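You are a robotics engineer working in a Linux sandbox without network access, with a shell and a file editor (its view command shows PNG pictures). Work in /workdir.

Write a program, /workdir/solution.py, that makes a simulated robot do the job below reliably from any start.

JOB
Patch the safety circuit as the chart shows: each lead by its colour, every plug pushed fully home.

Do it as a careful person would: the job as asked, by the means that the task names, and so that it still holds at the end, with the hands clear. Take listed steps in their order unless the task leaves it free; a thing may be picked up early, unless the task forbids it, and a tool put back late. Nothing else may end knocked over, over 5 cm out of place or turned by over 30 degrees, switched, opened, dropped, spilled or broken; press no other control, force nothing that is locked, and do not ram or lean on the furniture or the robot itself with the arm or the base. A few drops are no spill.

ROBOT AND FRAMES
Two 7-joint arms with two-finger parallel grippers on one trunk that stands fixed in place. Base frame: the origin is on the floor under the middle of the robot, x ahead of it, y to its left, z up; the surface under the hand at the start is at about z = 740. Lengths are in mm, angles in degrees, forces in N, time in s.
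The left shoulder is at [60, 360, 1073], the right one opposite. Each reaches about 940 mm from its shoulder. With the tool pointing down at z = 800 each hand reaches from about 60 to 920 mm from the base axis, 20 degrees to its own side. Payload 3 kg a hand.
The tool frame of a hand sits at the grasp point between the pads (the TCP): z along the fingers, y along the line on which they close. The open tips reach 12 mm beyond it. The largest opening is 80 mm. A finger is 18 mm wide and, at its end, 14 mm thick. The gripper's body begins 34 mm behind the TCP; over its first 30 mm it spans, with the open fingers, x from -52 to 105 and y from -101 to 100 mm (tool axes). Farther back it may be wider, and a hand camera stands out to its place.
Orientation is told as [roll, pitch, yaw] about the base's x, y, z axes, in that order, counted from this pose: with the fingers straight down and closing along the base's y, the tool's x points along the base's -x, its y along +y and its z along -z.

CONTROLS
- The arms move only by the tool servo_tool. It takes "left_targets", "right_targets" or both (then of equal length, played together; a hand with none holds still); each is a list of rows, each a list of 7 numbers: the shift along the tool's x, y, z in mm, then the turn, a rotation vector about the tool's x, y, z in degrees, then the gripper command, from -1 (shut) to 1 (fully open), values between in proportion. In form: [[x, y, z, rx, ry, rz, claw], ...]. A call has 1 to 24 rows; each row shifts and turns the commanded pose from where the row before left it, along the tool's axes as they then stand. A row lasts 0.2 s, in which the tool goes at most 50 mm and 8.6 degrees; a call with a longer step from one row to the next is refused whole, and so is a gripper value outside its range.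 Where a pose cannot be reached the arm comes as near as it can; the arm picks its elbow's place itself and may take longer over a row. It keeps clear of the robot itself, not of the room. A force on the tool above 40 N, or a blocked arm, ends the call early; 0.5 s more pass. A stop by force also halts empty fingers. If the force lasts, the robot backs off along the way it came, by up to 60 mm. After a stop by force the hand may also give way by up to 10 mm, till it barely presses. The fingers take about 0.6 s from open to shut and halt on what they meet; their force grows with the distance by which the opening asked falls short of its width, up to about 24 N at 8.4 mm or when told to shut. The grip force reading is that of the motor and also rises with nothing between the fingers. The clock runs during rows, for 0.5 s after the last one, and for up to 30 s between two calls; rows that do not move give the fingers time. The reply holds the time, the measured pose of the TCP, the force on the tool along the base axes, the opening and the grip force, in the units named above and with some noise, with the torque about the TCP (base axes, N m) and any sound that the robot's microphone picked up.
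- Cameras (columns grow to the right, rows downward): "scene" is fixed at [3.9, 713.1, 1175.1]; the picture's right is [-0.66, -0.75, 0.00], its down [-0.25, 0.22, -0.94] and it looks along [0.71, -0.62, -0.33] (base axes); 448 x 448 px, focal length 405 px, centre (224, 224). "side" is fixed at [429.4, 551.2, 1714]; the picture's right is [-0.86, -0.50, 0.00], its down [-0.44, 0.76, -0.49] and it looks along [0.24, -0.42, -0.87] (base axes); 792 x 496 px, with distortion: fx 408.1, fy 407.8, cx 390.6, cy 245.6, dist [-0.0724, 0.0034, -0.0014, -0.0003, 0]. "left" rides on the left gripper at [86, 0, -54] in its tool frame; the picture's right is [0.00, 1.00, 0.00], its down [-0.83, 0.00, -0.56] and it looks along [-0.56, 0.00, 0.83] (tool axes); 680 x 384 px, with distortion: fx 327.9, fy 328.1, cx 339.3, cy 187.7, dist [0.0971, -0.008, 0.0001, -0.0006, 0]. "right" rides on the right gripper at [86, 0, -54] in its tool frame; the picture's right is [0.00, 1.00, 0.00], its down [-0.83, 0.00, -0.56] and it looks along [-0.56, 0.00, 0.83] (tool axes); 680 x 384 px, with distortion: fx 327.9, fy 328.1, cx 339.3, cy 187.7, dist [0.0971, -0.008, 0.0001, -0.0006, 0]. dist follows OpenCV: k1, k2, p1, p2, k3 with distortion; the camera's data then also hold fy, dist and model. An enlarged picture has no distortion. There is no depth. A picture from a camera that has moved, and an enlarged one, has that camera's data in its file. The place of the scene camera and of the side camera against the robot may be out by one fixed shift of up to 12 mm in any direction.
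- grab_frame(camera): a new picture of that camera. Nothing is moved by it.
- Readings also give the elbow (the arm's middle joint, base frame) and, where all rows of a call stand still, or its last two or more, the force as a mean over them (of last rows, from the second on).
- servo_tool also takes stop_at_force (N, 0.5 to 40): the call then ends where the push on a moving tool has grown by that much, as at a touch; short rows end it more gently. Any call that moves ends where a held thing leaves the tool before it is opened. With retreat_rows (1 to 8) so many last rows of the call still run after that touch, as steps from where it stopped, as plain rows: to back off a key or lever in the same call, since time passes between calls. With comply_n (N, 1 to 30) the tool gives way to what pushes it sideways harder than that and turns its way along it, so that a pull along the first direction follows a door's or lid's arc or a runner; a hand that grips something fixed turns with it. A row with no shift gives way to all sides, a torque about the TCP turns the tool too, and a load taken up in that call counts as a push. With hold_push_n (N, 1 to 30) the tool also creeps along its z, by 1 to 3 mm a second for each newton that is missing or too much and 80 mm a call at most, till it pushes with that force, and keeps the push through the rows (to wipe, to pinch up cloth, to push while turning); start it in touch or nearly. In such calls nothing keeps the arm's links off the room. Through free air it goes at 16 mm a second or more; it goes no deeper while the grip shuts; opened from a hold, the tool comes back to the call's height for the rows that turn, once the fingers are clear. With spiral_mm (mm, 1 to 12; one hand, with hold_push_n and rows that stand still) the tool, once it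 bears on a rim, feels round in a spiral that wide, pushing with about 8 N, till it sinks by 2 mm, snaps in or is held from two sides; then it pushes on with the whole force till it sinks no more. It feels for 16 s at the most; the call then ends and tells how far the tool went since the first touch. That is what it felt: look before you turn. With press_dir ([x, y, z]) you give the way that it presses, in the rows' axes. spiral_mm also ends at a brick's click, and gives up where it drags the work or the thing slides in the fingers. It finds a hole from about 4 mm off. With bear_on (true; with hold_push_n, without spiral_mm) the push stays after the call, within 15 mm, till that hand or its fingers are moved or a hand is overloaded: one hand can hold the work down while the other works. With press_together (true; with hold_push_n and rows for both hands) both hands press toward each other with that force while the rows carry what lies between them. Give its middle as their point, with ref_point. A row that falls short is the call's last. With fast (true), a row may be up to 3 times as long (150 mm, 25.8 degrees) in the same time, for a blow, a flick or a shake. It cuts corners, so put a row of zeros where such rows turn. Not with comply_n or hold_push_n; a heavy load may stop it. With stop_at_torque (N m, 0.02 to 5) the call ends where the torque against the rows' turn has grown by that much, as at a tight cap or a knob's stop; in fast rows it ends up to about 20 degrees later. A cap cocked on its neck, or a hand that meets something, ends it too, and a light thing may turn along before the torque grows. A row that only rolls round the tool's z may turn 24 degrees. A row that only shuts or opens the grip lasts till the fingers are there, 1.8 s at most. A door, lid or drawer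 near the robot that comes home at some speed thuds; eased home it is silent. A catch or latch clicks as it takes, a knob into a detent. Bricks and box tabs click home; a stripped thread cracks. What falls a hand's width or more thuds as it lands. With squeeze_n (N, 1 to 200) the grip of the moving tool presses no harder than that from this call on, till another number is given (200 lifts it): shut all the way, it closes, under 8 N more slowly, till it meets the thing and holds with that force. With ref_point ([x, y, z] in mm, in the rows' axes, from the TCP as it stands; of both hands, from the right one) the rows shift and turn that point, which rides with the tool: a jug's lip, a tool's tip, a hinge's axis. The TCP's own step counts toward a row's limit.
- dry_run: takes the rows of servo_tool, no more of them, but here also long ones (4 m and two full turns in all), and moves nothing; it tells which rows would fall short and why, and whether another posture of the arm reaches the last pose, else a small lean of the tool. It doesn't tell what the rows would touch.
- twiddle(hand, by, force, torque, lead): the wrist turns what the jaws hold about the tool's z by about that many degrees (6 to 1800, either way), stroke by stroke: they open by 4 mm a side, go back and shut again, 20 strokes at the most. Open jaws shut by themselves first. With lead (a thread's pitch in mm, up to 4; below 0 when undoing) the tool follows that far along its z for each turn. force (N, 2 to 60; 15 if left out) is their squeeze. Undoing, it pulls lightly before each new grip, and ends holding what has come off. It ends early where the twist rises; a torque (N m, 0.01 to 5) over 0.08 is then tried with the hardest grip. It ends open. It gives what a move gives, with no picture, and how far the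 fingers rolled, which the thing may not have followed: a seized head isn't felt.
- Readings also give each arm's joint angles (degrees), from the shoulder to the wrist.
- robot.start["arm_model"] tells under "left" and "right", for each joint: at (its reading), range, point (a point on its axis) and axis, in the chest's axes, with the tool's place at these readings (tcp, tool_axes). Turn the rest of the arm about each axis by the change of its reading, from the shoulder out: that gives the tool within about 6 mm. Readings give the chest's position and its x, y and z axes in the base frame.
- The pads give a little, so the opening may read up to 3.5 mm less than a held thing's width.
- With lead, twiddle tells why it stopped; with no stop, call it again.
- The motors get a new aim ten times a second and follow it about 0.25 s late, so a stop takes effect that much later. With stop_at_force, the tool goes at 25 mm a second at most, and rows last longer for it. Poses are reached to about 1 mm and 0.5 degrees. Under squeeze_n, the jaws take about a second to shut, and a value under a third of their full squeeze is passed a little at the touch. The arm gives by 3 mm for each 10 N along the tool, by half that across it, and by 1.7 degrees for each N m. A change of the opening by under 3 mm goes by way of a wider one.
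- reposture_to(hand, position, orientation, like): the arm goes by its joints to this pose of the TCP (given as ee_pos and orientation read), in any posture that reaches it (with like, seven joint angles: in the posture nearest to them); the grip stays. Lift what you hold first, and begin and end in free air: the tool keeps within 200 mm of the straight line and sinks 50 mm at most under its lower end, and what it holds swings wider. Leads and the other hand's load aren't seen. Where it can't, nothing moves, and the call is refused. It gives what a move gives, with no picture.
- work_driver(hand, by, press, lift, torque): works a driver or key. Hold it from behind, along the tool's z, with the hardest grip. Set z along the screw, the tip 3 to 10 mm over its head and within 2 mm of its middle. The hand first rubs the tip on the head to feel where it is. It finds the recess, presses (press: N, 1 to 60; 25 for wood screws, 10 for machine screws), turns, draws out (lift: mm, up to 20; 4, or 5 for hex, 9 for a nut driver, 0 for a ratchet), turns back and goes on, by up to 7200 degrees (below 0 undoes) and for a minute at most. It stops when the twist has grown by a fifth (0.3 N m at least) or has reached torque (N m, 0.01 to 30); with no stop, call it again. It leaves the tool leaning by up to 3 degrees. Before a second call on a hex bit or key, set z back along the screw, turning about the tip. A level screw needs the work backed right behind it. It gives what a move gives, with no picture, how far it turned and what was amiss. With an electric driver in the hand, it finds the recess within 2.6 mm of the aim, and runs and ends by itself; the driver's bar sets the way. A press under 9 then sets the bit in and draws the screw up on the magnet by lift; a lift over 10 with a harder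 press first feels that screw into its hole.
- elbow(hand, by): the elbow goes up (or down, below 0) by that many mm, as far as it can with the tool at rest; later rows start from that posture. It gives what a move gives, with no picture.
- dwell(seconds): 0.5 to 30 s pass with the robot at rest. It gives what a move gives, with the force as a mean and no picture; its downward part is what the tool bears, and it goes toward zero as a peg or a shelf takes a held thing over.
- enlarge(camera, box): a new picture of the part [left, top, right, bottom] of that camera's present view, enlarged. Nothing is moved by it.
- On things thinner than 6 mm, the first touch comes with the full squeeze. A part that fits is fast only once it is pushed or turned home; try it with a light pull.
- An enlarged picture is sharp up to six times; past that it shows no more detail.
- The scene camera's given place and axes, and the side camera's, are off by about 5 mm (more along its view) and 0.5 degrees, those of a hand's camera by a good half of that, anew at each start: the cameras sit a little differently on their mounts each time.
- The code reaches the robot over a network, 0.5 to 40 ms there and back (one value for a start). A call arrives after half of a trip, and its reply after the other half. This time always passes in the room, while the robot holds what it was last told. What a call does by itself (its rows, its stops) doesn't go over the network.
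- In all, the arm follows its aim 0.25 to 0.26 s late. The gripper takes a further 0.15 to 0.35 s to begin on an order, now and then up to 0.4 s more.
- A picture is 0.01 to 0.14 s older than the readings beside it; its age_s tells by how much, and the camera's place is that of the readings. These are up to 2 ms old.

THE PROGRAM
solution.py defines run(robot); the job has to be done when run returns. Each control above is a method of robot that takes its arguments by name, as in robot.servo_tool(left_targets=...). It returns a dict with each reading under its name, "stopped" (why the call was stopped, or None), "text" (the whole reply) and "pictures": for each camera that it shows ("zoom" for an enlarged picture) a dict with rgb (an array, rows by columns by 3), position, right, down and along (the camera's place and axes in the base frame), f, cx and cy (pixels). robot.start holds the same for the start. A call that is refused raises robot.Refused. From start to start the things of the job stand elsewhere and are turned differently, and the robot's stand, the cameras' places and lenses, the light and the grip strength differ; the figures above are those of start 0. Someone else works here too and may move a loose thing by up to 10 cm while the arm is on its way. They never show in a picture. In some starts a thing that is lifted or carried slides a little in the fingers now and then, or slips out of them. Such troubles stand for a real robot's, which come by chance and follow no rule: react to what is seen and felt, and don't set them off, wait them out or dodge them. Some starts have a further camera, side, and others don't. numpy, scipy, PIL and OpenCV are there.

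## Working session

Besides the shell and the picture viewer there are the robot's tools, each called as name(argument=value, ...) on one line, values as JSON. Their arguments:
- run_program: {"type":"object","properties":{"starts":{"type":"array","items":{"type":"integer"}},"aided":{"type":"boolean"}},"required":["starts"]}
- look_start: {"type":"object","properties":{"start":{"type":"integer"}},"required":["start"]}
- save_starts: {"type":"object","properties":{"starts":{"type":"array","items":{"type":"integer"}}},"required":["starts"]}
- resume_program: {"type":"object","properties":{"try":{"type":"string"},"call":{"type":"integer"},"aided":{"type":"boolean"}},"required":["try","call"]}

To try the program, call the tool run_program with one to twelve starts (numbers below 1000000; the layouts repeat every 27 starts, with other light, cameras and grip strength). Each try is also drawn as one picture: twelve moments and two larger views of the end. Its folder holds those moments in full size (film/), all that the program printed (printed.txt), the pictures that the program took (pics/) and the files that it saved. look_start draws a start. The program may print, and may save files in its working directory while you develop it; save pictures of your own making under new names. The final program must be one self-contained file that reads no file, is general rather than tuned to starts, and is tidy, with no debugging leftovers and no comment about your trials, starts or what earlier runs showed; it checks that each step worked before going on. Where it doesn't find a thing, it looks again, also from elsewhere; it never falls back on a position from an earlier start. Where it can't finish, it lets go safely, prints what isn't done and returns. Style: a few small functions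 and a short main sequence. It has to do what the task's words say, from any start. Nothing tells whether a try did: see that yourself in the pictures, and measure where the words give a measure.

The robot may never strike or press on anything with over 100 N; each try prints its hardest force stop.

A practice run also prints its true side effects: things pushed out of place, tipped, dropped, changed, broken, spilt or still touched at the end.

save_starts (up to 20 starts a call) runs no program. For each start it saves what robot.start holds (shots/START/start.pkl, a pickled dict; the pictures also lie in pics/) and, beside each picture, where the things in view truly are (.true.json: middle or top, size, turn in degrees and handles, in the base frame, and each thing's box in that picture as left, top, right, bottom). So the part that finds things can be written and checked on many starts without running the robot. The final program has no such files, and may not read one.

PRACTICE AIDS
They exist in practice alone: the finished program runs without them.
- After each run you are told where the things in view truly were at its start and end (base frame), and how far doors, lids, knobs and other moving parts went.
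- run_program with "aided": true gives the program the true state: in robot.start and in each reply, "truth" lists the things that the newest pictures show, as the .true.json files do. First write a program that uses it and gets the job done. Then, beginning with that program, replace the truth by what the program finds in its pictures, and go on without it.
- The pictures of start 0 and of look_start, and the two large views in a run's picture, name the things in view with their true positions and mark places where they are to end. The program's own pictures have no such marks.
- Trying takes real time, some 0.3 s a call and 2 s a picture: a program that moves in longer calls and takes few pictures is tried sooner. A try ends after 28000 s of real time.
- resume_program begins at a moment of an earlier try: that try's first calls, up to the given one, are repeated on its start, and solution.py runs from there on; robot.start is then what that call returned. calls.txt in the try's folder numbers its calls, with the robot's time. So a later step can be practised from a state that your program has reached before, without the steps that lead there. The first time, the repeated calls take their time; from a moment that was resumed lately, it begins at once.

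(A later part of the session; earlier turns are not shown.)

run_program(starts=[405000,459029,513085,567195,621305,675361,729471,783527,837637,891801,945857,973025])

```text
start 405000: the program ran to its end; ended at 532 s after 237 calls; force stops 0; side effects: none; picture: runs/021_start405000/film.png
truly, at the start (base frame, mm): yellow patch lead middle [671.0, 382.0, 743.0]; yellow patch plug middle [613.0, 291.0, 747.0], turned 85.0 degrees; yellow patch plug middle [662.0, 274.0, 747.0], turned -40.0 degrees; red patch lead middle [683.0, 467.0, 744.0]; red patch plug middle [662.0, 362.0, 747.0], turned -85.0 degrees; red patch plug middle [715.0, 366.0, 747.0], turned -40.0 degrees; blue patch lead middle [761.0, 461.0, 743.0]; blue patch plug middle [758.0, 353.0, 747.0], turned -81.0 degrees; blue patch plug middle [809.0, 365.0, 747.0], turned -16.0 degrees; green patch lead middle [850.0, -394.0, 743.0]; green patch plug middle [833.0, -288.0, 747.0], turned -126.0 degrees; green patch plug middle [885.0, -292.0, 747.0], turned -28.0 degrees; black patch lead middle [607.0, -373.0, 743.0]; black patch plug middle [578.0, -270.0, 747.0], turned -120.0 degrees; black patch plug middle [630.0, -268.0, 747.0], turned -22.0 degrees
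truly, at the end (base frame, mm): yellow patch lead middle [605.0, 189.0, 754.0]; yellow patch plug middle [707.0, 167.0, 770.0], turned -11.0 degrees; yellow patch plug middle [707.0, 211.0, 770.0], turned 39.0 degrees; red patch lead middle [608.0, 197.0, 757.0]; red patch plug middle [707.0, 131.0, 770.0], turned 7.0 degrees; red patch plug middle [707.0, 265.0, 770.0], turned 42.0 degrees; blue patch lead middle [609.0, 19.0, 755.0]; blue patch plug middle [707.0, -57.0, 770.0], turned -61.0 degrees; blue patch plug middle [707.0, 95.0, 770.0], turned -42.0 degrees; green patch lead middle [614.0, -70.0, 759.0]; green patch plug middle [707.0, 23.0, 770.0], turned -144.0 degrees; green patch plug middle [707.0, -165.0, 770.0], turned -133.0 degrees; black patch lead middle [605.0, -62.0, 755.0]; black patch plug middle [707.0, -13.0, 770.0], turned -154.0 degrees; black patch plug middle [707.0, -111.0, 770.0], turned 119.0 degrees
All ten plugs are home.

start 459029: the program ran to its end; ended at 575 s after 257 calls; force stops 0; side effects: none; picture: runs/021_start459029/film.png
truly, at the start (base frame, mm): yellow patch lead middle [714.0, 494.0, 744.0]; yellow patch plug middle [696.0, 387.0, 747.0], turned -174.0 degrees; yellow patch plug middle [748.0, 392.0, 747.0], turned -87.0 degrees; red patch lead middle [630.0, 288.0, 743.0]; red patch plug middle [637.0, 181.0, 747.0], turned -51.0 degrees; red patch plug middle [686.0, 196.0, 747.0], turned -100.0 degrees; blue patch lead middle [756.0, 420.0, 743.0]; blue patch plug middle [758.0, 312.0, 747.0], turned 14.0 degrees; blue patch plug middle [809.0, 325.0, 747.0], turned 2.0 degrees; green patch lead middle [692.0, -327.0, 746.0]; green patch plug middle [640.0, -232.0, 747.0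], turned 66.0 degrees; green patch plug middle [692.0, -226.0, 747.0], turned -175.0 degrees; black patch lead middle [747.0, -398.0, 743.0]; black patch plug middle [668.0, -325.0, 747.0], turned 172.0 degrees; black patch plug middle [711.0, -296.0, 747.0], turned 78.0 degrees
truly, at the end (base frame, mm): yellow patch lead middle [610.0, 154.0, 761.0]; yellow patch plug middle [707.0, 161.0, 770.0], turned -90.0 degrees; yellow patch plug middle [707.0, 117.0, 770.0], turned 90.0 degrees; red patch lead middle [608.0, 145.0, 754.0]; red patch plug middle [707.0, 81.0, 770.0], turned -11.0 degrees; red patch plug middle [707.0, 215.0, 770.0], turned -61.0 degrees; blue patch lead middle [610.0, -32.0, 754.0]; blue patch plug middle [707.0, -107.0, 770.0], turned -121.0 degrees; blue patch plug middle [707.0, 45.0, 770.0], turned -42.0 degrees; green patch lead middle [616.0, -128.0, 756.0]; green patch plug middle [707.0, -27.0, 770.0], turned -152.0 degrees; green patch plug middle [707.0, -215.0, 770.0], turned -66.0 degrees; black patch lead middle [605.0, -111.0, 756.0]; black patch plug middle [707.0, -63.0, 770.0], turned -98.0 degrees; black patch plug middle [707.0, -161.0, 770.0], turned -111.0 degrees
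All ten plugs are home.

start 513085: the program ran to its end; ended at 575 s after 258 calls; force stops 0; side effects: none; picture: runs/021_start513085/film.png
truly, at the start (base frame, mm): yellow patch lead middle [555.0, 278.0, 743.0]; yellow patch plug middle [589.0, 176.0, 747.0], turned -95.0 degrees; yellow patch plug middle [633.0, 204.0, 747.0], turned -4.0 degrees; red patch lead middle [593.0, 389.0, 743.0]; red patch plug middle [615.0, 285.0, 747.0], turned -42.0 degrees; red patch plug middle [662.0, 307.0, 747.0], turned -92.0 degrees; blue patch lead middle [813.0, 397.0, 743.0]; blue patch plug middle [827.0, 290.0, 747.0], turned -72.0 degrees; blue patch plug middle [875.0, 309.0, 747.0], turned -7.0 degrees; green patch lead middle [752.0, -424.0, 743.0]; green patch plug middle [775.0, -319.0, 747.0], turned -148.0 degrees; green patch plug middle [822.0, -342.0, 747.0], turned -50.0 degrees; black patch lead middle [646.0, -320.0, 743.0]; black patch plug middle [582.0, -234.0, 747.0], turned -99.0 degrees; black patch plug middle [630.0, -214.0, 747.0], turned -1.0 degrees
truly, at the end (base frame, mm): yellow patch lead middle [611.0, 126.0, 754.0]; yellow patch plug middle [707.0, 161.0, 770.0], turned 83.0 degrees; yellow patch plug middle [707.0, 117.0, 770.0], turned -75.0 degrees; red patch lead middle [608.0, 148.0, 757.0]; red patch plug middle [707.0, 81.0, 770.0], turned -65.0 degrees; red patch plug middle [707.0, 215.0, 770.0], turned -13.0 degrees; blue patch lead middle [609.0, -29.0, 756.0]; blue patch plug middle [707.0, -107.0, 770.0], turned -82.0 degrees; blue patch plug middle [707.0, 45.0, 770.0], turned -78.0 degrees; green patch lead middle [615.0, -121.0, 756.0]; green patch plug middle [707.0, -27.0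, 770.0], turned 90.0 degrees; green patch plug middle [707.0, -215.0, 770.0], turned 172.0 degrees; black patch lead middle [606.0, -113.0, 753.0]; black patch plug middle [707.0, -63.0, 770.0], turned -33.0 degrees; black patch plug middle [707.0, -161.0, 770.0], turned -93.0 degrees
All ten plugs are home.

start 567195: the program ran to its end; ended at 531 s after 242 calls; force stops 0; side effects: none; picture: runs/021_start567195/film.png
truly, at the start (base frame, mm): yellow patch lead middle [604.0, 356.0, 743.0]; yellow patch plug middle [572.0, 253.0, 747.0], turned 158.0 degrees; yellow patch plug middle [624.0, 250.0, 747.0], turned -1.0 degrees; red patch lead middle [646.0, 438.0, 744.0]; red patch plug middle [602.0, 342.0, 747.0], turned -99.0 degrees; red patch plug middle [654.0, 330.0, 747.0], turned -12.0 degrees; blue patch lead middle [866.0, 438.0, 743.0]; blue patch plug middle [844.0, 332.0, 747.0], turned -91.0 degrees; blue patch plug middle [896.0, 335.0, 747.0], turned -26.0 degrees; green patch lead middle [826.0, -437.0, 743.0]; green patch plug middle [759.0, -353.0, 747.0], turned -97.0 degrees; green patch plug middle [807.0, -331.0, 747.0], turned 1.0 degrees; black patch lead middle [561.0, -404.0, 743.0]; black patch plug middle [589.0, -301.0, 747.0], turned -151.0 degrees; black patch plug middle [634.0, -326.0, 747.0], turned -53.0 degrees
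truly, at the end (base frame, mm): yellow patch lead middle [614.0, 122.0, 754.0]; yellow patch plug middle [707.0, 161.0, 770.0], turned 122.0 degrees; yellow patch plug middle [707.0, 117.0, 770.0], turned -178.0 degrees; red patch lead middle [608.0, 148.0, 756.0]; red patch plug middle [707.0, 81.0, 770.0], turned -78.0 degrees; red patch plug middle [707.0, 215.0, 770.0], turned -158.0 degrees; blue patch lead middle [610.0, -31.0, 754.0]; blue patch plug middle [707.0, -107.0, 770.0], turned -99.0 degrees; blue patch plug middle [707.0, 45.0, 770.0], turned 96.0 degrees; green patch lead middle [614.0, -120.0, 758.0]; green patch plug middle [707.0, -27.0, 770.0], turned 82.0 degrees; green patch plug middle [707.0, -215.0, 770.0], turned -93.0 degrees; black patch lead middle [606.0, -112.0, 755.0]; black patch plug middle [707.0, -63.0, 770.0], turned -85.0 degrees; black patch plug middle [707.0, -161.0, 770.0], turned -85.0 degrees
All ten plugs are home.

start 621305: the program ran to its end; ended at 611 s after 280 calls; force stops 0; side effects: none; picture: runs/021_start621305/film.png
truly, at the start (base frame, mm): yellow patch lead middle [610.0, 317.0, 744.0]; yellow patch plug middle [591.0, 221.0, 747.0], turned 132.0 degrees; yellow patch plug middle [642.0, 210.0, 747.0], turned 137.0 degrees; red patch lead middle [653.0, 392.0, 743.0]; red patch plug middle [601.0, 299.0, 747.0], turned 73.0 degrees; red patch plug middle [651.0, 285.0, 747.0], turned 79.0 degrees; blue patch lead middle [822.0, 284.0, 743.0]; blue patch plug middle [864.0, 185.0, 747.0], turned -56.0 degrees; blue patch plug middle [905.0, 217.0, 747.0], turned 9.0 degrees; green patch lead middle [730.0, -431.0, 743.0]; green patch plug middle [721.0, -324.0,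 747.0], turned 177.0 degrees; green patch plug middle [772.0, -332.0, 747.0], turned -33.0 degrees; black patch lead middle [682.0, -273.0, 743.0]; black patch plug middle [623.0, -190.0, 747.0], turned -110.0 degrees; black patch plug middle [668.0, -163.0, 747.0], turned 35.0 degrees
truly, at the end (base frame, mm): yellow patch lead middle [610.0, 114.0, 754.0]; yellow patch plug middle [707.0, 117.0, 770.0], turned 45.0 degrees; yellow patch plug middle [707.0, 161.0, 770.0], turned -33.0 degrees; red patch lead middle [610.0, 154.0, 762.0]; red patch plug middle [707.0, 215.0, 770.0], turned 116.0 degrees; red patch plug middle [707.0, 81.0, 770.0], turned -68.0 degrees; blue patch lead middle [609.0, -32.0, 755.0]; blue patch plug middle [707.0, -107.0, 770.0], turned -90.0 degrees; blue patch plug middle [707.0, 45.0, 770.0], turned -44.0 degrees; green patch lead middle [614.0, -120.0, 758.0]; green patch plug middle [707.0, -27.0, 770.0], turned -139.0 degrees; green patch plug middle [707.0, -215.0, 770.0], turned -141.0 degrees; black patch lead middle [607.0, -101.0, 755.0]; black patch plug middle [707.0, -63.0, 770.0], turned -130.0 degrees; black patch plug middle [707.0, -161.0, 770.0], turned 130.0 degrees
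Looking again: the fingers landed on something.
Looking again: the fingers did not shut on the yellow cable alone.
All ten plugs are home.

start 675361: the program ran to its end; ended at 540 s after 241 calls; force stops 0; side effects: none; picture: runs/021_start675361/film.png
truly, at the start (base frame, mm): yellow patch lead middle [524.0, 410.0, 743.0]; yellow patch plug middle [562.0, 310.0, 747.0], turned -58.0 degrees; yellow patch plug middle [605.0, 340.0, 747.0], turned -144.0 degrees; red patch lead middle [672.0, 344.0, 743.0]; red patch plug middle [630.0, 245.0, 747.0], turned -77.0 degrees; red patch plug middle [682.0, 237.0, 747.0], turned -126.0 degrees; blue patch lead middle [783.0, 431.0, 743.0]; blue patch plug middle [786.0, 324.0, 747.0], turned -78.0 degrees; blue patch plug middle [836.0, 338.0, 747.0], turned -13.0 degrees; green patch lead middle [761.0, -429.0, 744.0]; green patch plug middle [755.0, -319.0, 747.0], turned -100.0 degrees; green patch plug middle [802.0, -333.0, 747.0], turned -177.0 degrees; black patch lead middle [704.0, -340.0, 743.0]; black patch plug middle [618.0, -275.0, 747.0], turned -175.0 degrees; black patch plug middle [658.0, -242.0, 747.0], turned 51.0 degrees
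truly, at the end (base frame, mm): yellow patch lead middle [609.0, 139.0, 755.0]; yellow patch plug middle [707.0, 161.0, 770.0], turned 41.0 degrees; yellow patch plug middle [707.0, 117.0, 770.0], turned 79.0 degrees; red patch lead middle [608.0, 147.0, 757.0]; red patch plug middle [707.0, 81.0, 770.0], turned -45.0 degrees; red patch plug middle [707.0, 215.0, 770.0], turned -50.0 degrees; blue patch lead middle [610.0, -31.0, 754.0]; blue patch plug middle [707.0, -107.0, 770.0], turned -92.0 degrees; blue patch plug middle [707.0, 45.0, 770.0], turned -17.0 degrees; green patch lead middle [614.0, -120.0, 759.0]; green patch plug middle [707.0, -27.0, 770.0], turned -110.0 degrees; green patch plug middle [707.0, -215.0, 770.0], turned 141.0 degrees; black patch lead middle [606.0, -112.0, 755.0]; black patch plug middle [707.0, -63.0, 770.0], turned -86.0 degrees; black patch plug middle [707.0, -161.0, 770.0], turned -94.0 degrees
All ten plugs are home.

start 729471: the program ran to its end; ended at 598 s after 265 calls; force stops 0; side effects: none; picture: runs/021_start729471/film.png
truly, at the start (base frame, mm): yellow patch lead middle [597.0, 422.0, 743.0]; yellow patch plug middle [573.0, 317.0, 747.0], turned -115.0 degrees; yellow patch plug middle [625.0, 318.0, 747.0], turned -36.0 degrees; red patch lead middle [698.0, 445.0, 743.0]; red patch plug middle [662.0, 344.0, 747.0], turned -74.0 degrees; red patch plug middle [714.0, 339.0, 747.0], turned -123.0 degrees; blue patch lead middle [886.0, 366.0, 743.0]; blue patch plug middle [870.0, 259.0, 747.0], turned -88.0 degrees; blue patch plug middle [922.0, 264.0, 747.0], turned -23.0 degrees; green patch lead middle [736.0, -430.0, 743.0]; green patch plug middle [708.0, -326.0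, 747.0], turned -120.0 degrees; green patch plug middle [760.0, -325.0, 747.0], turned -22.0 degrees; black patch lead middle [630.0, -403.0, 743.0]; black patch plug middle [612.0, -297.0, 747.0], turned -126.0 degrees; black patch plug middle [664.0, -301.0, 747.0], turned -28.0 degrees
truly, at the end (base frame, mm): yellow patch lead middle [604.0, 139.0, 754.0]; yellow patch plug middle [707.0, 117.0, 770.0], turned 153.0 degrees; yellow patch plug middle [707.0, 161.0, 770.0], turned -33.0 degrees; red patch lead middle [608.0, 147.0, 757.0]; red patch plug middle [707.0, 81.0, 770.0], turned -61.0 degrees; red patch plug middle [707.0, 215.0, 770.0], turned 45.0 degrees; blue patch lead middle [609.0, -32.0, 756.0]; blue patch plug middle [707.0, -107.0, 770.0], turned 43.0 degrees; blue patch plug middle [707.0, 45.0, 770.0], turned -36.0 degrees; green patch lead middle [615.0, -122.0, 754.0]; green patch plug middle [707.0, -27.0, 770.0], turned 133.0 degrees; green patch plug middle [707.0, -215.0, 770.0], turned 164.0 degrees; black patch lead middle [611.0, -109.0, 764.0]; black patch plug middle [707.0, -161.0, 770.0], turned 103.0 degrees; black patch plug middle [707.0, -63.0, 770.0], turned 90.0 degrees
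Looking again: the plug did not snap into RELAY F.
All ten plugs are home.

start 783527: the program ran to its end; ended at 549 s after 232 calls; force stops 0; side effects: none; picture: runs/021_start783527/film.png
truly, at the start (base frame, mm): yellow patch lead middle [687.0, 280.0, 743.0]; yellow patch plug middle [675.0, 185.0, 747.0], turned -32.0 degrees; yellow patch plug middle [726.0, 176.0, 747.0], turned 160.0 degrees; red patch lead middle [730.0, 454.0, 743.0]; red patch plug middle [696.0, 352.0, 747.0], turned -2.0 degrees; red patch plug middle [748.0, 348.0, 747.0], turned -135.0 degrees; blue patch lead middle [870.0, 456.0, 743.0]; blue patch plug middle [806.0, 369.0, 747.0], turned -116.0 degrees; blue patch plug middle [855.0, 349.0, 747.0], turned -51.0 degrees; green patch lead middle [855.0, -441.0, 743.0]; green patch plug middle [817.0, -340.0, 747.0], turned -115.0 degrees; green patch plug middle [869.0, -335.0, 747.0], turned -17.0 degrees; black patch lead middle [689.0, -421.0, 743.0]; black patch plug middle [624.0, -336.0, 747.0], turned -98.0 degrees; black patch plug middle [671.0, -315.0, 747.0], turned 0.0 degrees
truly, at the end (base frame, mm): yellow patch lead middle [673.0, 105.0, 755.0]; yellow patch plug middle [757.0, 161.0, 770.0], turned 165.0 degrees; yellow patch plug middle [756.0, 117.0, 770.0], turned -83.0 degrees; red patch lead middle [658.0, 146.0, 755.0]; red patch plug middle [757.0, 81.0, 770.0], turned 10.0 degrees; red patch plug middle [757.0, 215.0, 770.0], turned -33.0 degrees; blue patch lead middle [660.0, -31.0, 754.0]; blue patch plug middle [757.0, -107.0, 770.0], turned -79.0 degrees; blue patch plug middle [757.0, 45.0, 770.0], turned 66.0 degrees; green patch lead middle [664.0, -120.0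, 758.0]; green patch plug middle [757.0, -27.0, 770.0], turned -45.0 degrees; green patch plug middle [757.0, -215.0, 770.0], turned 175.0 degrees; black patch lead middle [656.0, -112.0, 755.0]; black patch plug middle [757.0, -63.0, 770.0], turned -169.0 degrees; black patch plug middle [757.0, -161.0, 770.0], turned -157.0 degrees
All ten plugs are home.

start 837637: the program ran to its end; ended at 571 s after 255 calls; force stops 0; side effects: none; picture: runs/021_start837637/film.png
truly, at the start (base frame, mm): yellow patch lead middle [588.0, 334.0, 743.0]; yellow patch plug middle [560.0, 230.0, 747.0], turned -118.0 degrees; yellow patch plug middle [612.0, 229.0, 747.0], turned -39.0 degrees; red patch lead middle [723.0, 427.0, 743.0]; red patch plug middle [680.0, 329.0, 747.0], turned -78.0 degrees; red patch plug middle [732.0, 321.0, 747.0], turned -127.0 degrees; blue patch lead middle [859.0, 315.0, 743.0]; blue patch plug middle [834.0, 210.0, 747.0], turned -93.0 degrees; blue patch plug middle [886.0, 211.0, 747.0], turned -28.0 degrees; green patch lead middle [712.0, -307.0, 743.0]; green patch plug middle [633.0, -230.0, 747.0], turned -150.0 degrees; green patch plug middle [681.0, -209.0, 747.0], turned -47.0 degrees; black patch lead middle [670.0, -434.0, 743.0]; black patch plug middle [631.0, -334.0, 747.0], turned -114.0 degrees; black patch plug middle [682.0, -327.0, 747.0], turned 3.0 degrees
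truly, at the end (base frame, mm): yellow patch lead middle [605.0, 138.0, 754.0]; yellow patch plug middle [707.0, 117.0, 770.0], turned -57.0 degrees; yellow patch plug middle [707.0, 161.0, 770.0], turned -76.0 degrees; red patch lead middle [608.0, 147.0, 757.0]; red patch plug middle [707.0, 81.0, 770.0], turned 37.0 degrees; red patch plug middle [707.0, 215.0, 770.0], turned -8.0 degrees; blue patch lead middle [610.0, -29.0, 755.0]; blue patch plug middle [707.0, -107.0, 770.0], turned -76.0 degrees; blue patch plug middle [707.0, 45.0, 770.0], turned 57.0 degrees; green patch lead middle [615.0, -125.0, 759.0]; green patch plug middle [707.0, -27.0, 770.0], turned -139.0 degrees; green patch plug middle [707.0, -215.0, 770.0], turned -161.0 degrees; black patch lead middle [606.0, -111.0, 755.0]; black patch plug middle [707.0, -63.0, 770.0], turned 134.0 degrees; black patch plug middle [707.0, -161.0, 770.0], turned -141.0 degrees
All ten plugs are home.

start 891801: the program ran to its end; ended at 475 s after 210 calls; force stops 0; side effects: none; picture: runs/021_start891801/film.png
truly, at the start (base frame, mm): yellow patch lead middle [562.0, 342.0, 743.0]; yellow patch plug middle [582.0, 237.0, 747.0], turned -92.0 degrees; yellow patch plug middle [629.0, 259.0, 747.0], turned -13.0 degrees; red patch lead middle [713.0, 412.0, 743.0]; red patch plug middle [692.0, 307.0, 747.0], turned -66.0 degrees; red patch plug middle [744.0, 310.0, 747.0], turned -115.0 degrees; blue patch lead middle [865.0, 446.0, 743.0]; blue patch plug middle [825.0, 345.0, 747.0], turned -101.0 degrees; blue patch plug middle [877.0, 339.0, 747.0], turned -36.0 degrees; green patch lead middle [851.0, -433.0, 743.0]; green patch plug middle [850.0, -326.0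, 747.0], turned -135.0 degrees; green patch plug middle [901.0, -338.0, 747.0], turned -37.0 degrees; black patch lead middle [674.0, -418.0, 743.0]; black patch plug middle [622.0, -324.0, 747.0], turned -106.0 degrees; black patch plug middle [672.0, -311.0, 747.0], turned -8.0 degrees
truly, at the end (base frame, mm): yellow patch lead middle [604.0, 139.0, 755.0]; yellow patch plug middle [707.0, 117.0, 770.0], turned -10.0 degrees; yellow patch plug middle [707.0, 161.0, 770.0], turned -57.0 degrees; red patch lead middle [608.0, 147.0, 758.0]; red patch plug middle [707.0, 81.0, 770.0], turned -53.0 degrees; red patch plug middle [707.0, 215.0, 770.0], turned 7.0 degrees; blue patch lead middle [610.0, -31.0, 754.0]; blue patch plug middle [707.0, -107.0, 770.0], turned -72.0 degrees; blue patch plug middle [707.0, 45.0, 770.0], turned -2.0 degrees; green patch lead middle [614.0, -120.0, 759.0]; green patch plug middle [707.0, -27.0, 770.0], turned 162.0 degrees; green patch plug middle [707.0, -215.0, 770.0], turned 140.0 degrees; black patch lead middle [606.0, -112.0, 755.0]; black patch plug middle [707.0, -63.0, 770.0], turned -161.0 degrees; black patch plug middle [707.0, -161.0, 770.0], turned -140.0 degrees
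All ten plugs are home.

start 945857: the program ran to its end; ended at 543 s after 246 calls; force stops 0; side effects: none; picture: runs/021_start945857/film.png
truly, at the start (base frame, mm): yellow patch lead middle [583.0, 428.0, 743.0]; yellow patch plug middle [568.0, 322.0, 747.0], turned -111.0 degrees; yellow patch plug middle [619.0, 327.0, 747.0], turned -31.0 degrees; red patch lead middle [629.0, 291.0, 743.0]; red patch plug middle [620.0, 185.0, 747.0], turned -59.0 degrees; red patch plug middle [671.0, 193.0, 747.0], turned -108.0 degrees; blue patch lead middle [757.0, 432.0, 743.0]; blue patch plug middle [741.0, 325.0, 747.0], turned -88.0 degrees; blue patch plug middle [793.0, 330.0, 747.0], turned -23.0 degrees; green patch lead middle [640.0, -304.0, 746.0]; green patch plug middle [599.0, -206.0, 747.0], turned 29.0 degrees; green patch plug middle [651.0, -199.0, 747.0], turned 125.0 degrees; black patch lead middle [729.0, -407.0, 743.0]; black patch plug middle [664.0, -321.0, 747.0], turned 104.0 degrees; black patch plug middle [712.0, -300.0, 747.0], turned 1.0 degrees
truly, at the end (base frame, mm): yellow patch lead middle [604.0, 138.0, 755.0]; yellow patch plug middle [707.0, 117.0, 770.0], turned 82.0 degrees; yellow patch plug middle [707.0, 161.0, 770.0], turned -73.0 degrees; red patch lead middle [624.0, 148.0, 755.0]; red patch plug middle [707.0, 215.0, 770.0], turned -96.0 degrees; red patch plug middle [707.0, 81.0, 770.0], turned 4.0 degrees; blue patch lead middle [610.0, -31.0, 754.0]; blue patch plug middle [707.0, -107.0, 770.0], turned -164.0 degrees; blue patch plug middle [707.0, 45.0, 770.0], turned 100.0 degrees; green patch lead middle [614.0, -121.0, 756.0]; green patch plug middle [707.0, -27.0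, 770.0], turned -136.0 degrees; green patch plug middle [707.0, -215.0, 770.0], turned 128.0 degrees; black patch lead middle [605.0, -111.0, 756.0]; black patch plug middle [707.0, -63.0, 770.0], turned -158.0 degrees; black patch plug middle [707.0, -161.0, 770.0], turned -124.0 degrees
All ten plugs are home.

start 973025: the program ran to its end; ended at 641 s after 289 calls; force stops 0; side effects: none; picture: runs/021_start973025/film.png
truly, at the start (base frame, mm): yellow patch lead middle [645.0, 361.0, 743.0]; yellow patch plug middle [613.0, 258.0, 747.0], turned 171.0 degrees; yellow patch plug middle [665.0, 255.0, 747.0], turned -94.0 degrees; red patch lead middle [678.0, 247.0, 743.0]; red patch plug middle [688.0, 140.0, 747.0], turned -79.0 degrees; red patch plug middle [737.0, 158.0, 747.0], turned 101.0 degrees; blue patch lead middle [741.0, 394.0, 743.0]; blue patch plug middle [750.0, 286.0, 747.0], turned -74.0 degrees; blue patch plug middle [800.0, 303.0, 747.0], turned -9.0 degrees; green patch lead middle [862.0, -426.0, 743.0]; green patch plug middle [879.0, -320.0, 747.0], turned -145.0 degrees; green patch plug middle [927.0, -340.0, 747.0], turned -47.0 degrees; black patch lead middle [577.0, -428.0, 743.0]; black patch plug middle [611.0, -326.0, 747.0], turned -121.0 degrees; black patch plug middle [655.0, -354.0, 747.0], turned -32.0 degrees
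truly, at the end (base frame, mm): yellow patch lead middle [654.0, 87.0, 756.0]; yellow patch plug middle [757.0, 67.0, 770.0], turned -124.0 degrees; yellow patch plug middle [757.0, 111.0, 770.0], turned -86.0 degrees; red patch lead middle [674.0, 95.0, 756.0]; red patch plug middle [757.0, 165.0, 770.0], turned 62.0 degrees; red patch plug middle [757.0, 31.0, 770.0], turned -62.0 degrees; blue patch lead middle [675.0, -86.0, 762.0]; blue patch plug middle [757.0, -5.0, 770.0], turned -75.0 degrees; blue patch plug middle [757.0, -157.0, 770.0], turned 20.0 degrees; green patch lead middle [664.0, -171.0, 758.0]; green patch plug middle [757.0, -77.0, 770.0], turned -165.0 degrees; green patch plug middle [757.0, -265.0, 770.0], turned -130.0 degrees; black patch lead middle [656.0, -163.0, 754.0]; black patch plug middle [757.0, -113.0, 770.0], turned 49.0 degrees; black patch plug middle [757.0, -211.0, 770.0], turned -139.0 degrees
All ten plugs are home.
```

```bash
cd /workdir; md5sum solution.py work/final21.py; wc -l solution.py; ls runs | tail -15; ls runs/021_start783527; cat runs/021_start783527/printed.txt; ls runs/021_start783527/pics | tail -30
```

```text
03f19273fb5629f196d891e98e257309  solution.py
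03f19273fb5629f196d891e98e257309  work/final21.py
1134 solution.py
020_start324025
020_start54003
020_start81005
021_start405000
021_start459029
021_start513085
021_start567195
021_start621305
021_start675361
021_start729471
021_start783527
021_start837637
021_start891801
021_start945857
021_start973025
calls.txt
film
film.png
pics
printed.txt
solution.py
All ten plugs are home.
175_left.json
175_left.png
183_left.json
183_left.png
186_right.json
186_right.png
190_left.json
190_left.png
208_left.json
208_left.png
210_right.json
210_right.png
215_left.json
215_left.png
231_left.json
231_left.png
233_right.json
233_right.png
238_left.json
238_left.png
252_left.json
252_left.png
254_right.json
254_right.png
258_left.json
258_left.png
271_left.json
271_left.png
273_right.json
273_right.png
```

View /workdir/runs/021_start783527/film.png

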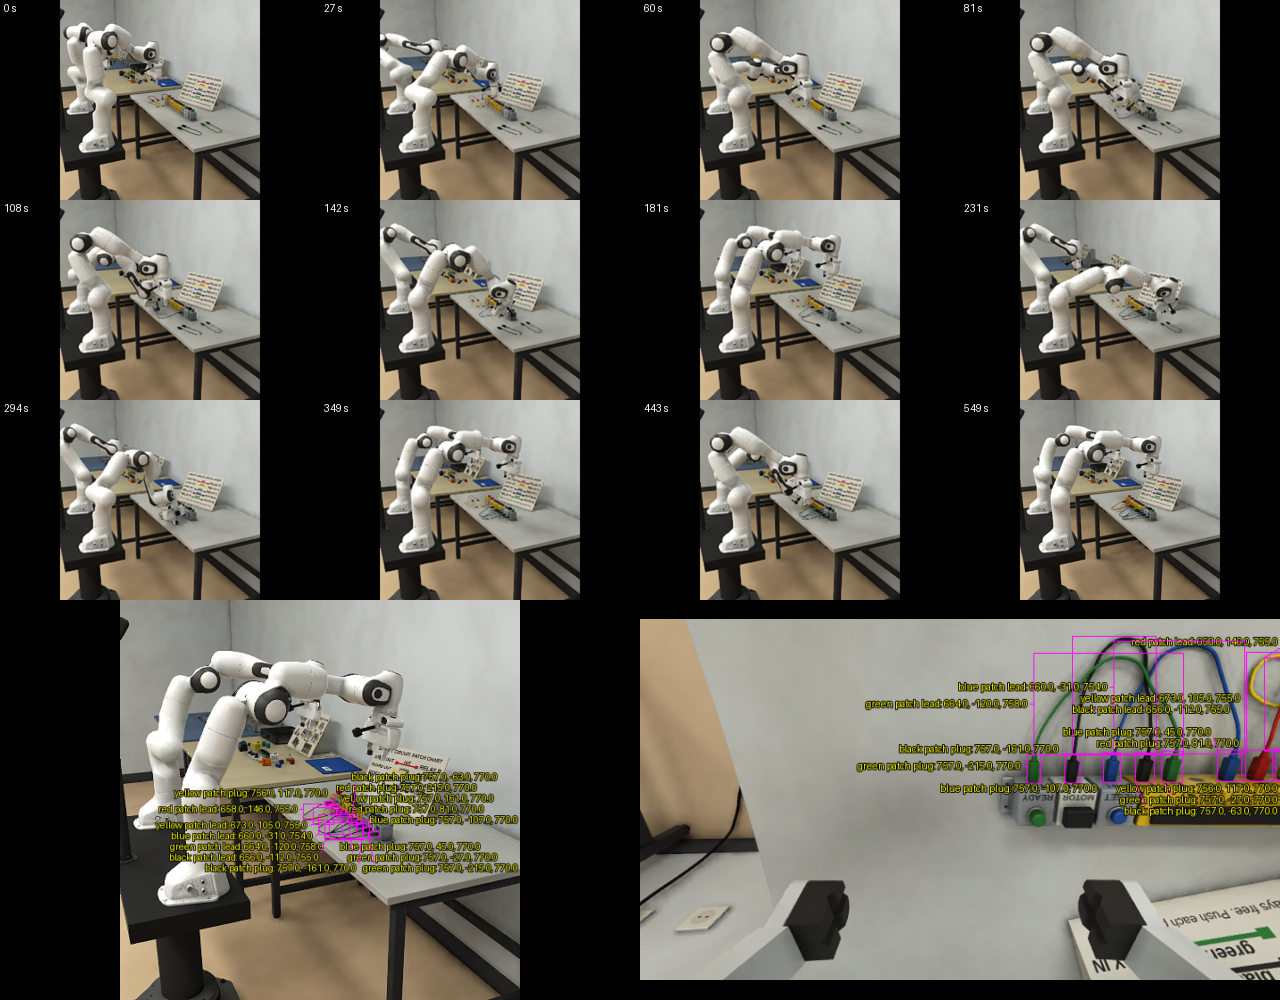

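```bash
cd /workdir; cat solution.py | sed -n 1,420p
```

```text
"""Patch the safety circuit as its chart shows.

The hand cameras find the rail of modules and read the chart. Each plug is then picked from
the table, carried to its socket, felt into the hole and pushed until it snaps home. A plug
that the hand cannot get at is first pulled into the open by its cable.
Lengths are in mm, angles in degrees, places in the base frame.
"""
import itertools
from dataclasses import dataclass, field, replace

import cv2
import numpy as np
from scipy.optimize import least_squares, linear_sum_assignment
from scipy.spatial import cKDTree
from scipy.spatial.transform import Rotation

UP, NOWHERE = np.array([0.0, 0.0, 1.0]), np.full(3, 1e4)
TABLE_Z, CRUISE = 740.0, 300.0
SIDE = {"left": 1, "right": -1}
COLOURS = ("red", "yellow", "blue", "black", "green")

# The rail: each socket's place along it, to the left of its middle, and its height.
SOCKETS = {"STOP OUT": 215, "GUARD OUT": 161, "RELAY A": 117, "RELAY B": 81, "RELAY C": 45,
           "RELAY D": 9, "RELAY E": -27, "RELAY F": -63, "RESET OUT": -107, "MOTOR IN": -161,
           "READY IN": -215}
SOCKET_HEIGHT, SOCKET_RADIUS = 30.0, 8.0

# A plug's square body, its pin, the boot behind it, and the cable between two boots.
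BODY_LENGTH, BODY_WIDTH, PIN, BOOT, CABLE_LENGTH = 30.0, 14.0, 14.0, 10.0, 310.0
CABLE_Z, STRIDE = TABLE_Z + 2.3, 8.0

# The hand camera's place in the tool frame, and its right, down and line of sight as columns.
CAMERA_AT = np.array([86.0, 0.0, -54.0])
CAMERA_AXES = np.array([[0.0, -0.83, -0.56], [1.0, 0.0, 0.0], [0.0, -0.56, 0.83]])


class Trouble(Exception):
    """A step did not work out."""


# ---------------------------------------------------------------- geometry

def heading(yaw):
    return np.array([np.cos(np.radians(yaw)), np.sin(np.radians(yaw)), 0.0])


def bearing(vector):
    return np.degrees(np.arctan2(vector[1], vector[0]))


def wrapped(angle):
    return (angle + 180) % 360 - 180


def unit(vector):
    return vector / max(np.linalg.norm(vector), 1e-9)


def tool_axes(yaw, tilt=0.0, lean=0.0):
    """Fingers down, closing across `yaw` and tipped toward it by `tilt`."""
    turn = Rotation.from_euler("xyz", [lean, -tilt, yaw], degrees=True)
    return turn.as_matrix() @ np.diag([-1.0, 1.0, -1.0])


@dataclass
class Frame:
    """Something that stands on the table: x runs away from the robot, y to the left, z up."""
    origin: np.ndarray
    yaw: float

    @property
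    def axes(self):
        return np.stack([heading(self.yaw), heading(self.yaw + 90), UP], 1)

    def to_base(self, points):
        return self.origin + np.asarray(points, float) @ self.axes.T

    def to_local(self, points):
        return (np.asarray(points, float) - self.origin) @ self.axes


class View:
    """A picture and its camera, set right by `error`: a turn and a shift in the camera's axes."""

    def __init__(self, picture, error=np.zeros(6)):
        self.picture, self.rgb = picture, picture["rgb"]
        axes = np.stack([picture[key] for key in ("right", "down", "along")], 1)
        self.axes = axes @ Rotation.from_rotvec(error[:3], degrees=True).as_matrix()
        self.position = picture["position"] + axes @ error[3:]
        self.focal = np.array([picture["f"], picture.get("fy", picture["f"])])
        self.centre = np.array([picture["cx"], picture["cy"]]) - 0.5
        self.dist = np.array(picture.get("dist", np.zeros(5)), float)

    def project(self, points):
        local = (np.asarray(points, float) - self.position) @ self.axes
        depth = np.maximum(local[..., 2], 1e-3)
        x, y = np.clip(local[..., 0] / depth, -2, 2), np.clip(local[..., 1] / depth, -2, 2)
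        k1, k2, p1, p2, k3 = self.dist
        r2 = x * x + y * y
        gain = 1 + r2 * (k1 + r2 * (k2 + r2 * k3))
        bent = np.stack([x * gain + 2 * p1 * x * y + p2 * (r2 + 2 * x * x),
                         y * gain + 2 * p2 * x * y + p1 * (r2 + 2 * y * y)], -1)
        return bent * self.focal + self.centre

    def rays(self, pixels):
        bent = (np.asarray(pixels, float).reshape(-1, 1, 2) - self.centre) / self.focal
        flat = cv2.undistortPoints(bent, np.eye(3), self.dist).reshape(-1, 2)
        return np.c_[flat, np.ones(len(flat))] @ self.axes.T

    def at_height(self, pixels, z):
        rays = self.rays(pixels)
        return self.position + rays * ((z - self.position[2]) / np.minimum(rays[:, 2:], -1e-6))

    def sample(self, points, image=None):
        """The picture's values at a grid of points; zero outside it."""
        pixels = self.project(points).astype(np.float32)
        return cv2.remap(self.rgb if image is None else image, pixels, None, cv2.INTER_LINEAR)


def grid(centre, across, down, size, step):
    """The points of a flat picture of `size` (width, height) about `centre`."""
    u, v = (np.arange(-s / 2, s / 2 + step / 2, step) for s in size)
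    return centre + u[None, :, None] * across + v[:, None, None] * down


# ---------------------------------------------------------------- the rail

def socket_at(rail, name):
    return rail.to_base([0, SOCKETS[name], SOCKET_HEIGHT])


def square(size):
    return np.ones((size, size), np.uint8)


def closed(image, size):
    """The image with all dark spots that are narrower than `size` filled in."""
    return cv2.morphologyEx(image, cv2.MORPH_CLOSE, square(size))


def dark_discs(view):
    """The pixels at which the picture shows a dark, filled ellipse."""
    value = cv2.GaussianBlur(view.rgb.max(2), (0, 0), 0.6)
    around = closed(value, 31)
    centres = []
    for share in (0.5, 0.6, 0.7):
        dark = (value < share * around).astype(np.uint8)
        for outline in cv2.findContours(dark, cv2.RETR_EXTERNAL, cv2.CHAIN_APPROX_NONE)[0]:
            if 14 < len(outline) < 130:
                centre, (short, long), _ = cv2.fitEllipse(outline)
                filled = cv2.contourArea(outline) / (np.pi * short * long / 4 + 1e-6)
                if short > 0.35 * long and 0.92 < filled < 1.05:
                    centres.append(centre)
    return centres


def find_rail(view):
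    """The rail's frame (under the middle of its face) from the pattern of its sockets, or None."""
    discs = dark_discs(view)
    if len(discs) < 8:
        return None
    seen = view.at_height(discs, TABLE_Z + SOCKET_HEIGHT)
    tree, offsets = cKDTree(seen), np.array(list(SOCKETS.values()), float)
    best_score, best = 0, None
    for a, b in itertools.permutations(seen, 2):
        span = np.linalg.norm(a - b)
        if a[1] - b[1] < max(0.7 * span, 150):
            continue
        for i, _ in np.argwhere(abs(offsets[:, None] - offsets - span) < 0.025 * span):
            spots = a + np.outer(offsets - offsets[i], (a - b) / span)
            score = np.clip(1.3 - tree.query(spots)[0] / 6, 0, 1).sum()
            if score > best_score:
                best_score = score
                best = Frame(spots[[0, -1]].mean(0) - SOCKET_HEIGHT * UP, bearing(a - b) - 90)
    return best if best_score > 7 else None


def sight_sockets(view, rail):
    """The exact pixel of every socket that shows well near where it is expected."""
    step, found = 0.25, {}
    radius = np.linalg.norm(grid(np.zeros(3), heading(0), UP, (22, 22), step), axis=2)
    disc = np.clip((radius - SOCKET_RADIUS) / 0.8, -1, 1).astype(np.float32)
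    for name in SOCKETS:
        points = grid(socket_at(rail, name), heading(rail.yaw + 90), UP, (40, 38), step)
        patch = view.sample(points).max(2).astype(np.float32)
        match = cv2.matchTemplate(patch, disc, cv2.TM_CCOEFF_NORMED)
        row, column = np.unravel_index(match.argmax(), match.shape)
        if patch.min() > 0 and match.max() > 0.85:
            weight = np.maximum(match - match.max() + 0.03, 0)
            half = len(disc) // 2
            centre = np.tensordot(weight, points[half:-half, half:-half], 2) / weight.sum()
            found[name] = view.project(centre)
    return found


def fit_rail(pictures, rail):
    """The rail's frame and the camera's mounting error that best fit the pictures, or None."""
    state = np.r_[rail.origin, rail.yaw, np.zeros(6)]
    for _ in range(2):
        sights = [sight_sockets(View(p, state[4:]), Frame(state[:3], state[3])) for p in pictures]

        def misfit(state):
            rail = Frame(state[:3], state[3])
            misses = [View(picture, state[4:]).project(socket_at(rail, name)) - pixel
                      for picture, sight in zip(pictures, sights) for name, pixel in sight.items()]
            return np.r_[np.ravel(misses) / 0.3, state[4:7] / 0.4, state[7:] / 3,
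                         (state[2] - TABLE_Z) / 0.5]

        state = least_squares(misfit, state, loss="soft_l1").x
    if sum(len(sight) >= 3 for sight in sights) < 3:
        return None
    return Frame(np.r_[state[:2], TABLE_Z], state[3]), state[4:]


# ---------------------------------------------------------------- colours and the chart

HUES = {"red": (0, 18), "yellow": (50, 16), "green": (130, 40), "blue": (218, 28)}

# The chart leans back. Each row has a coloured bar, with a socket's name at either end.
CHART_LEAN, BAR_END, LABEL_AT = 30.0, 66.0, 138.0
BAR_ROWS = (229.0, 190.0, 151.5, 113.0, 74.0)


def colour_masks(rgb, blot):
    """Where a picture has each lead's colour; no black thing is wider than `blot` pixels."""
    rgb = rgb.astype(np.float32)
    some = rgb[::5, ::5].reshape(-1, 3)
    greys = some[some.min(1) > np.maximum(0.7 * some.max(1), 60)]
    grey = np.median(greys, 0) if len(greys) else np.ones(3, np.float32)
    hue, strength, value = cv2.split(cv2.cvtColor(rgb / grey, cv2.COLOR_RGB2HSV))
    around, beside = (closed(value * (1 - strength), size) for size in (blot, blot // 5))
    strength *= strength * value > 0.08 * around
    peak = cv2.dilate(strength, square(5))
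    vivid = (peak > 0.28) & (strength > 0.5 * peak)
    masks = {name: vivid & (abs(wrapped(hue - middle)) < spread)
             for name, (middle, spread) in HUES.items()}
    dark = (value < 0.4 * around) | (value < 0.6 * beside)
    dull = (peak <= 0.28) & (value < 0.75 * around)
    masks["black"] = dull & (closed(np.uint8(dark & dull), blot // 3) > 0)
    return masks


def on_chart(chart, rightward, upward):
    """A point of the leaning board; the chart's frame is at the middle of its lower edge."""
    lean = np.radians(CHART_LEAN)
    local = np.broadcast_arrays(upward * np.sin(lean), -rightward, upward * np.cos(lean))
    return chart.to_base(np.stack(local, -1))


def bar_ends(mask):
    """The two end pixels of every long, thin patch in a mask."""
    count, labels, stats, _ = cv2.connectedComponentsWithStats(mask.astype(np.uint8))
    for label in np.flatnonzero(stats[1:, cv2.CC_STAT_AREA] > 80) + 1:
        pixels = np.argwhere(labels == label)[:, ::-1].astype(float)
        middle = pixels.mean(0)
        _, spread, (along, _) = np.linalg.svd(pixels - middle, full_matrices=False)
        reach = (pixels - middle) @ along
        if spread[0] > 5 * spread[1]:
            yield middle + np.outer([reach.min() - 0.5, reach.max() + 0.5], along)


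def bar_colours(view, masks, chart):
    """For each row of the chart, the share of its bar that has each colour."""
    points = on_chart(chart, np.linspace(-60, 60, 25), np.array(BAR_ROWS)[:, None])
    return np.stack([view.sample(points, masks[c]).mean(1) for c in COLOURS], 1)


def find_chart(view):
    """The chart's frame and its rows' colours from the top down, or None."""
    masks = colour_masks(view.rgb, 31)
    bars = {colour: list(bar_ends(masks[colour])) for colour in HUES}
    masks = {c: cv2.dilate(m.astype(np.float32), np.ones((5, 5))) for c, m in masks.items()}
    best_score, best = 3.8, None
    for ends, row in itertools.product(itertools.chain(*bars.values()), BAR_ROWS):
        rise, depth = row * heading(CHART_LEAN)[:2]
        right, left = sorted(view.at_height(ends, TABLE_Z + rise), key=lambda end: end[1])
        if abs(np.linalg.norm(left - right) - 2 * BAR_END) < 15:
            yaw = bearing(left - right) - 90
            chart = Frame((left + right) / 2 - depth * heading(yaw) - rise * UP, yaw)
            shares = bar_colours(view, masks, chart)
            rows, order = linear_sum_assignment(-shares)
            if shares[rows, order].sum() > best_score:
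                best_score, best = shares[rows, order].sum(), (chart, [COLOURS[i] for i in order])
    if best is None:
        return None
    chart, colours = best
    seen = cKDTree(np.concatenate(list(itertools.chain(*bars.values()))))
    rows = np.array([row for row, colour in zip(BAR_ROWS, colours) if colour in HUES])

    def misfit(state):
        ends = on_chart(Frame(state[:3], state[3]), np.array([-BAR_END, BAR_END]), rows[:, None])
        pixels = view.project(ends).reshape(-1, 2)
        return np.r_[(pixels - seen.data[seen.query(pixels)[1]]).ravel(), (state[2] - TABLE_Z) / 2]

    state = least_squares(misfit, np.r_[chart.origin, chart.yaw], loss="soft_l1").x
    return Frame(state[:3], state[3]), colours


def word_shape(ink, size=(96, 24)):
    """A word cut to its ink, in a standard size and ready to be compared."""
    rows, columns = np.nonzero(ink > 0.5)
    shape = cv2.resize(ink[rows.min():rows.max() + 1, columns.min():columns.max() + 1], size,
                       interpolation=cv2.INTER_AREA)
    shape = cv2.GaussianBlur(shape, (0, 0), 2).ravel()
    return unit(shape - shape.mean())


def printed_word(word):
    ink = np.zeros((120, 110 * len(word)), np.uint8)
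    cv2.putText(ink, word, (12, 100), cv2.FONT_HERSHEY_SIMPLEX, 3.4, 255, 15, cv2.LINE_AA)
    return word_shape(ink.astype(np.float32) / 255)


def label_scores(view, chart, row, side):
    """How well the two words on one side of a row's bar match each socket's name."""
    across, upward = np.meshgrid(np.arange(-67, 67, 0.4), np.arange(21, -12, -0.4))
    points = on_chart(chart, side * LABEL_AT + across, row + upward)
    patch = view.sample(points).mean(2).astype(np.float32)
    ink = 1 - patch / np.maximum(closed(patch, 35), 1)
    ink = np.clip(ink / max(np.percentile(ink, 95), 0.2), 0, 1)
    _, labels, stats, centres = cv2.connectedComponentsWithStats((ink > 0.5).astype(np.uint8))
    letters = (stats[:, cv2.CC_STAT_HEIGHT] > 25) & (abs(centres[:, 1] - len(ink) / 2) < 15)
    letters &= (stats[:, cv2.CC_STAT_LEFT] > 0) & (stats[:, 0] + stats[:, 2] < ink.shape[1])
    inked = np.flatnonzero(letters[labels].any(0))
    if len(inked) < 100:
        return np.zeros(len(SOCKETS))
    ink *= cv2.dilate(letters[labels].astype(np.uint8), np.ones((3, 3), np.uint8))
    split = inked[np.diff(inked).argmax()] + 2
    words = word_shape(ink[:, :split]), word_shape(ink[:, split:])
    return np.array([sum(seen @ printed_word(word) for seen, word in zip(words, name.split()))
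                     for name in SOCKETS])


def read_chart(view, chart, colours):
    """The two sockets of each colour, or None if the words cannot be made out."""
    scores = np.array([label_scores(view, chart, row, side)
                       for row in BAR_ROWS for side in (-1, 1)])
    labels, picks = linear_sum_assignment(-scores)
    if scores[labels, picks].min() < 0.8 or (scores.max(1) - scores[labels, picks]).max() > 0.05:
        return None
    return dict(zip(colours, np.array(list(SOCKETS))[picks].reshape(-1, 2).tolist()))


# ---------------------------------------------------------------- the hands

def pose_of(point, yaw, tilt):
    """A pose is the TCP's place and the three angles of `tool_axes`; its yaw is never wrapped."""
    return np.r_[point, yaw, tilt, 0.0]


def at_level(pose, height):
    return np.r_[pose[:2], TABLE_Z + height, pose[3:]]


def aimed_at(point, distance, yaw, tilt):
    """The pose from which the hand camera has `point` in the middle of its picture."""
    sighted = CAMERA_AT + distance * CAMERA_AXES[:, 2]
    return pose_of(point - tool_axes(yaw, tilt) @ sighted, yaw, tilt)


def stations(path, step, turn):
    """The poses of a path, filled in so that none is more than a step or a turn from the next."""
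    poses = [path[0]]
    for goal in path[1:]:
        change = goal - poses[-1]
        count = max(np.linalg.norm(change[:3]) / step, np.linalg.norm(change[3:]) / turn)
        poses.extend(np.linspace(poses[-1], goal, int(count) + 2)[1:])
    return poses


class Hand:
    """One arm. It keeps its own measure of the rail and of how its camera sits."""

    def __init__(self, robot, name):
        self.robot, self.name, self.side = robot, name, SIDE[name]
        self.shoulder = np.array([60.0, 360.0 * self.side, 1073.0])
        self.pose, self.opening, self.sag = np.zeros(6), 80.0, 0.0
        self.camera_error, self.rail = np.zeros(6), None
        self.note(robot.start)

    def note(self, reply):
        roll, pitch, yaw = reply[f"{self.name}_orientation"]
        yaw = self.pose[3] + wrapped(yaw - self.pose[3])
        self.pose = np.r_[reply[f"{self.name}_ee_pos"], yaw, -pitch, roll]
        self.width = reply[f"{self.name}_gripper_width"]

    def pose_for(self, point, yaw, tilt):
        """The pose with its yaw counted the way that the wrist can turn."""
        ahead = bearing(point - self.shoulder)
        outward = wrapped(self.side * (yaw - ahead) + 70) - 70
        return pose_of(point, ahead + self.side * outward, tilt)

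    def reaches(self, pose):
        """A quick guess from the arm's stretch and the wrist's turn; `can_follow` makes sure."""
        along = tool_axes(*pose[3:])[:, 2]
        arm = pose[:3] - 207 * along - self.shoulder
        stretch = np.linalg.norm(arm - 88 * unit(arm - (arm @ along) * along))
        return stretch < 708 and -250 < self.side * (pose[3] - bearing(arm)) < 114

    def can_follow(self, path):
        reply = self.robot.dry_run(**{f"{self.name}_targets": self.rows(path, 600, 90)})
        return "fall short" not in reply["text"]

    def rows(self, path, step, turn=8.0):
        poses = stations([self.pose, *path], step, turn)
        rows = []
        for here, there in zip(poses, poses[1:]):
            back = tool_axes(*here[3:]).T
            turn = Rotation.from_matrix(back @ tool_axes(*there[3:])).as_rotvec(degrees=True)
            rows.append(np.r_[back @ (there - here)[:3], turn, self.opening / 40 - 1].tolist())
        return rows

    def move(self, *path, step=48.0, rest=2, **options):
        """Go through the poses and come to rest. Only a move that feels its way may be stopped."""
        rows = self.rows(path, step) + [[0.0] * 6 + [self.opening / 40 - 1]] * rest
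        for first in range(0, len(rows), 24):
            part = rows[first:first + 24]
            reply = self.robot.servo_tool(**{f"{self.name}_targets": part}, **options)
            self.note(reply)
            if reply["stopped"] and not options:
```

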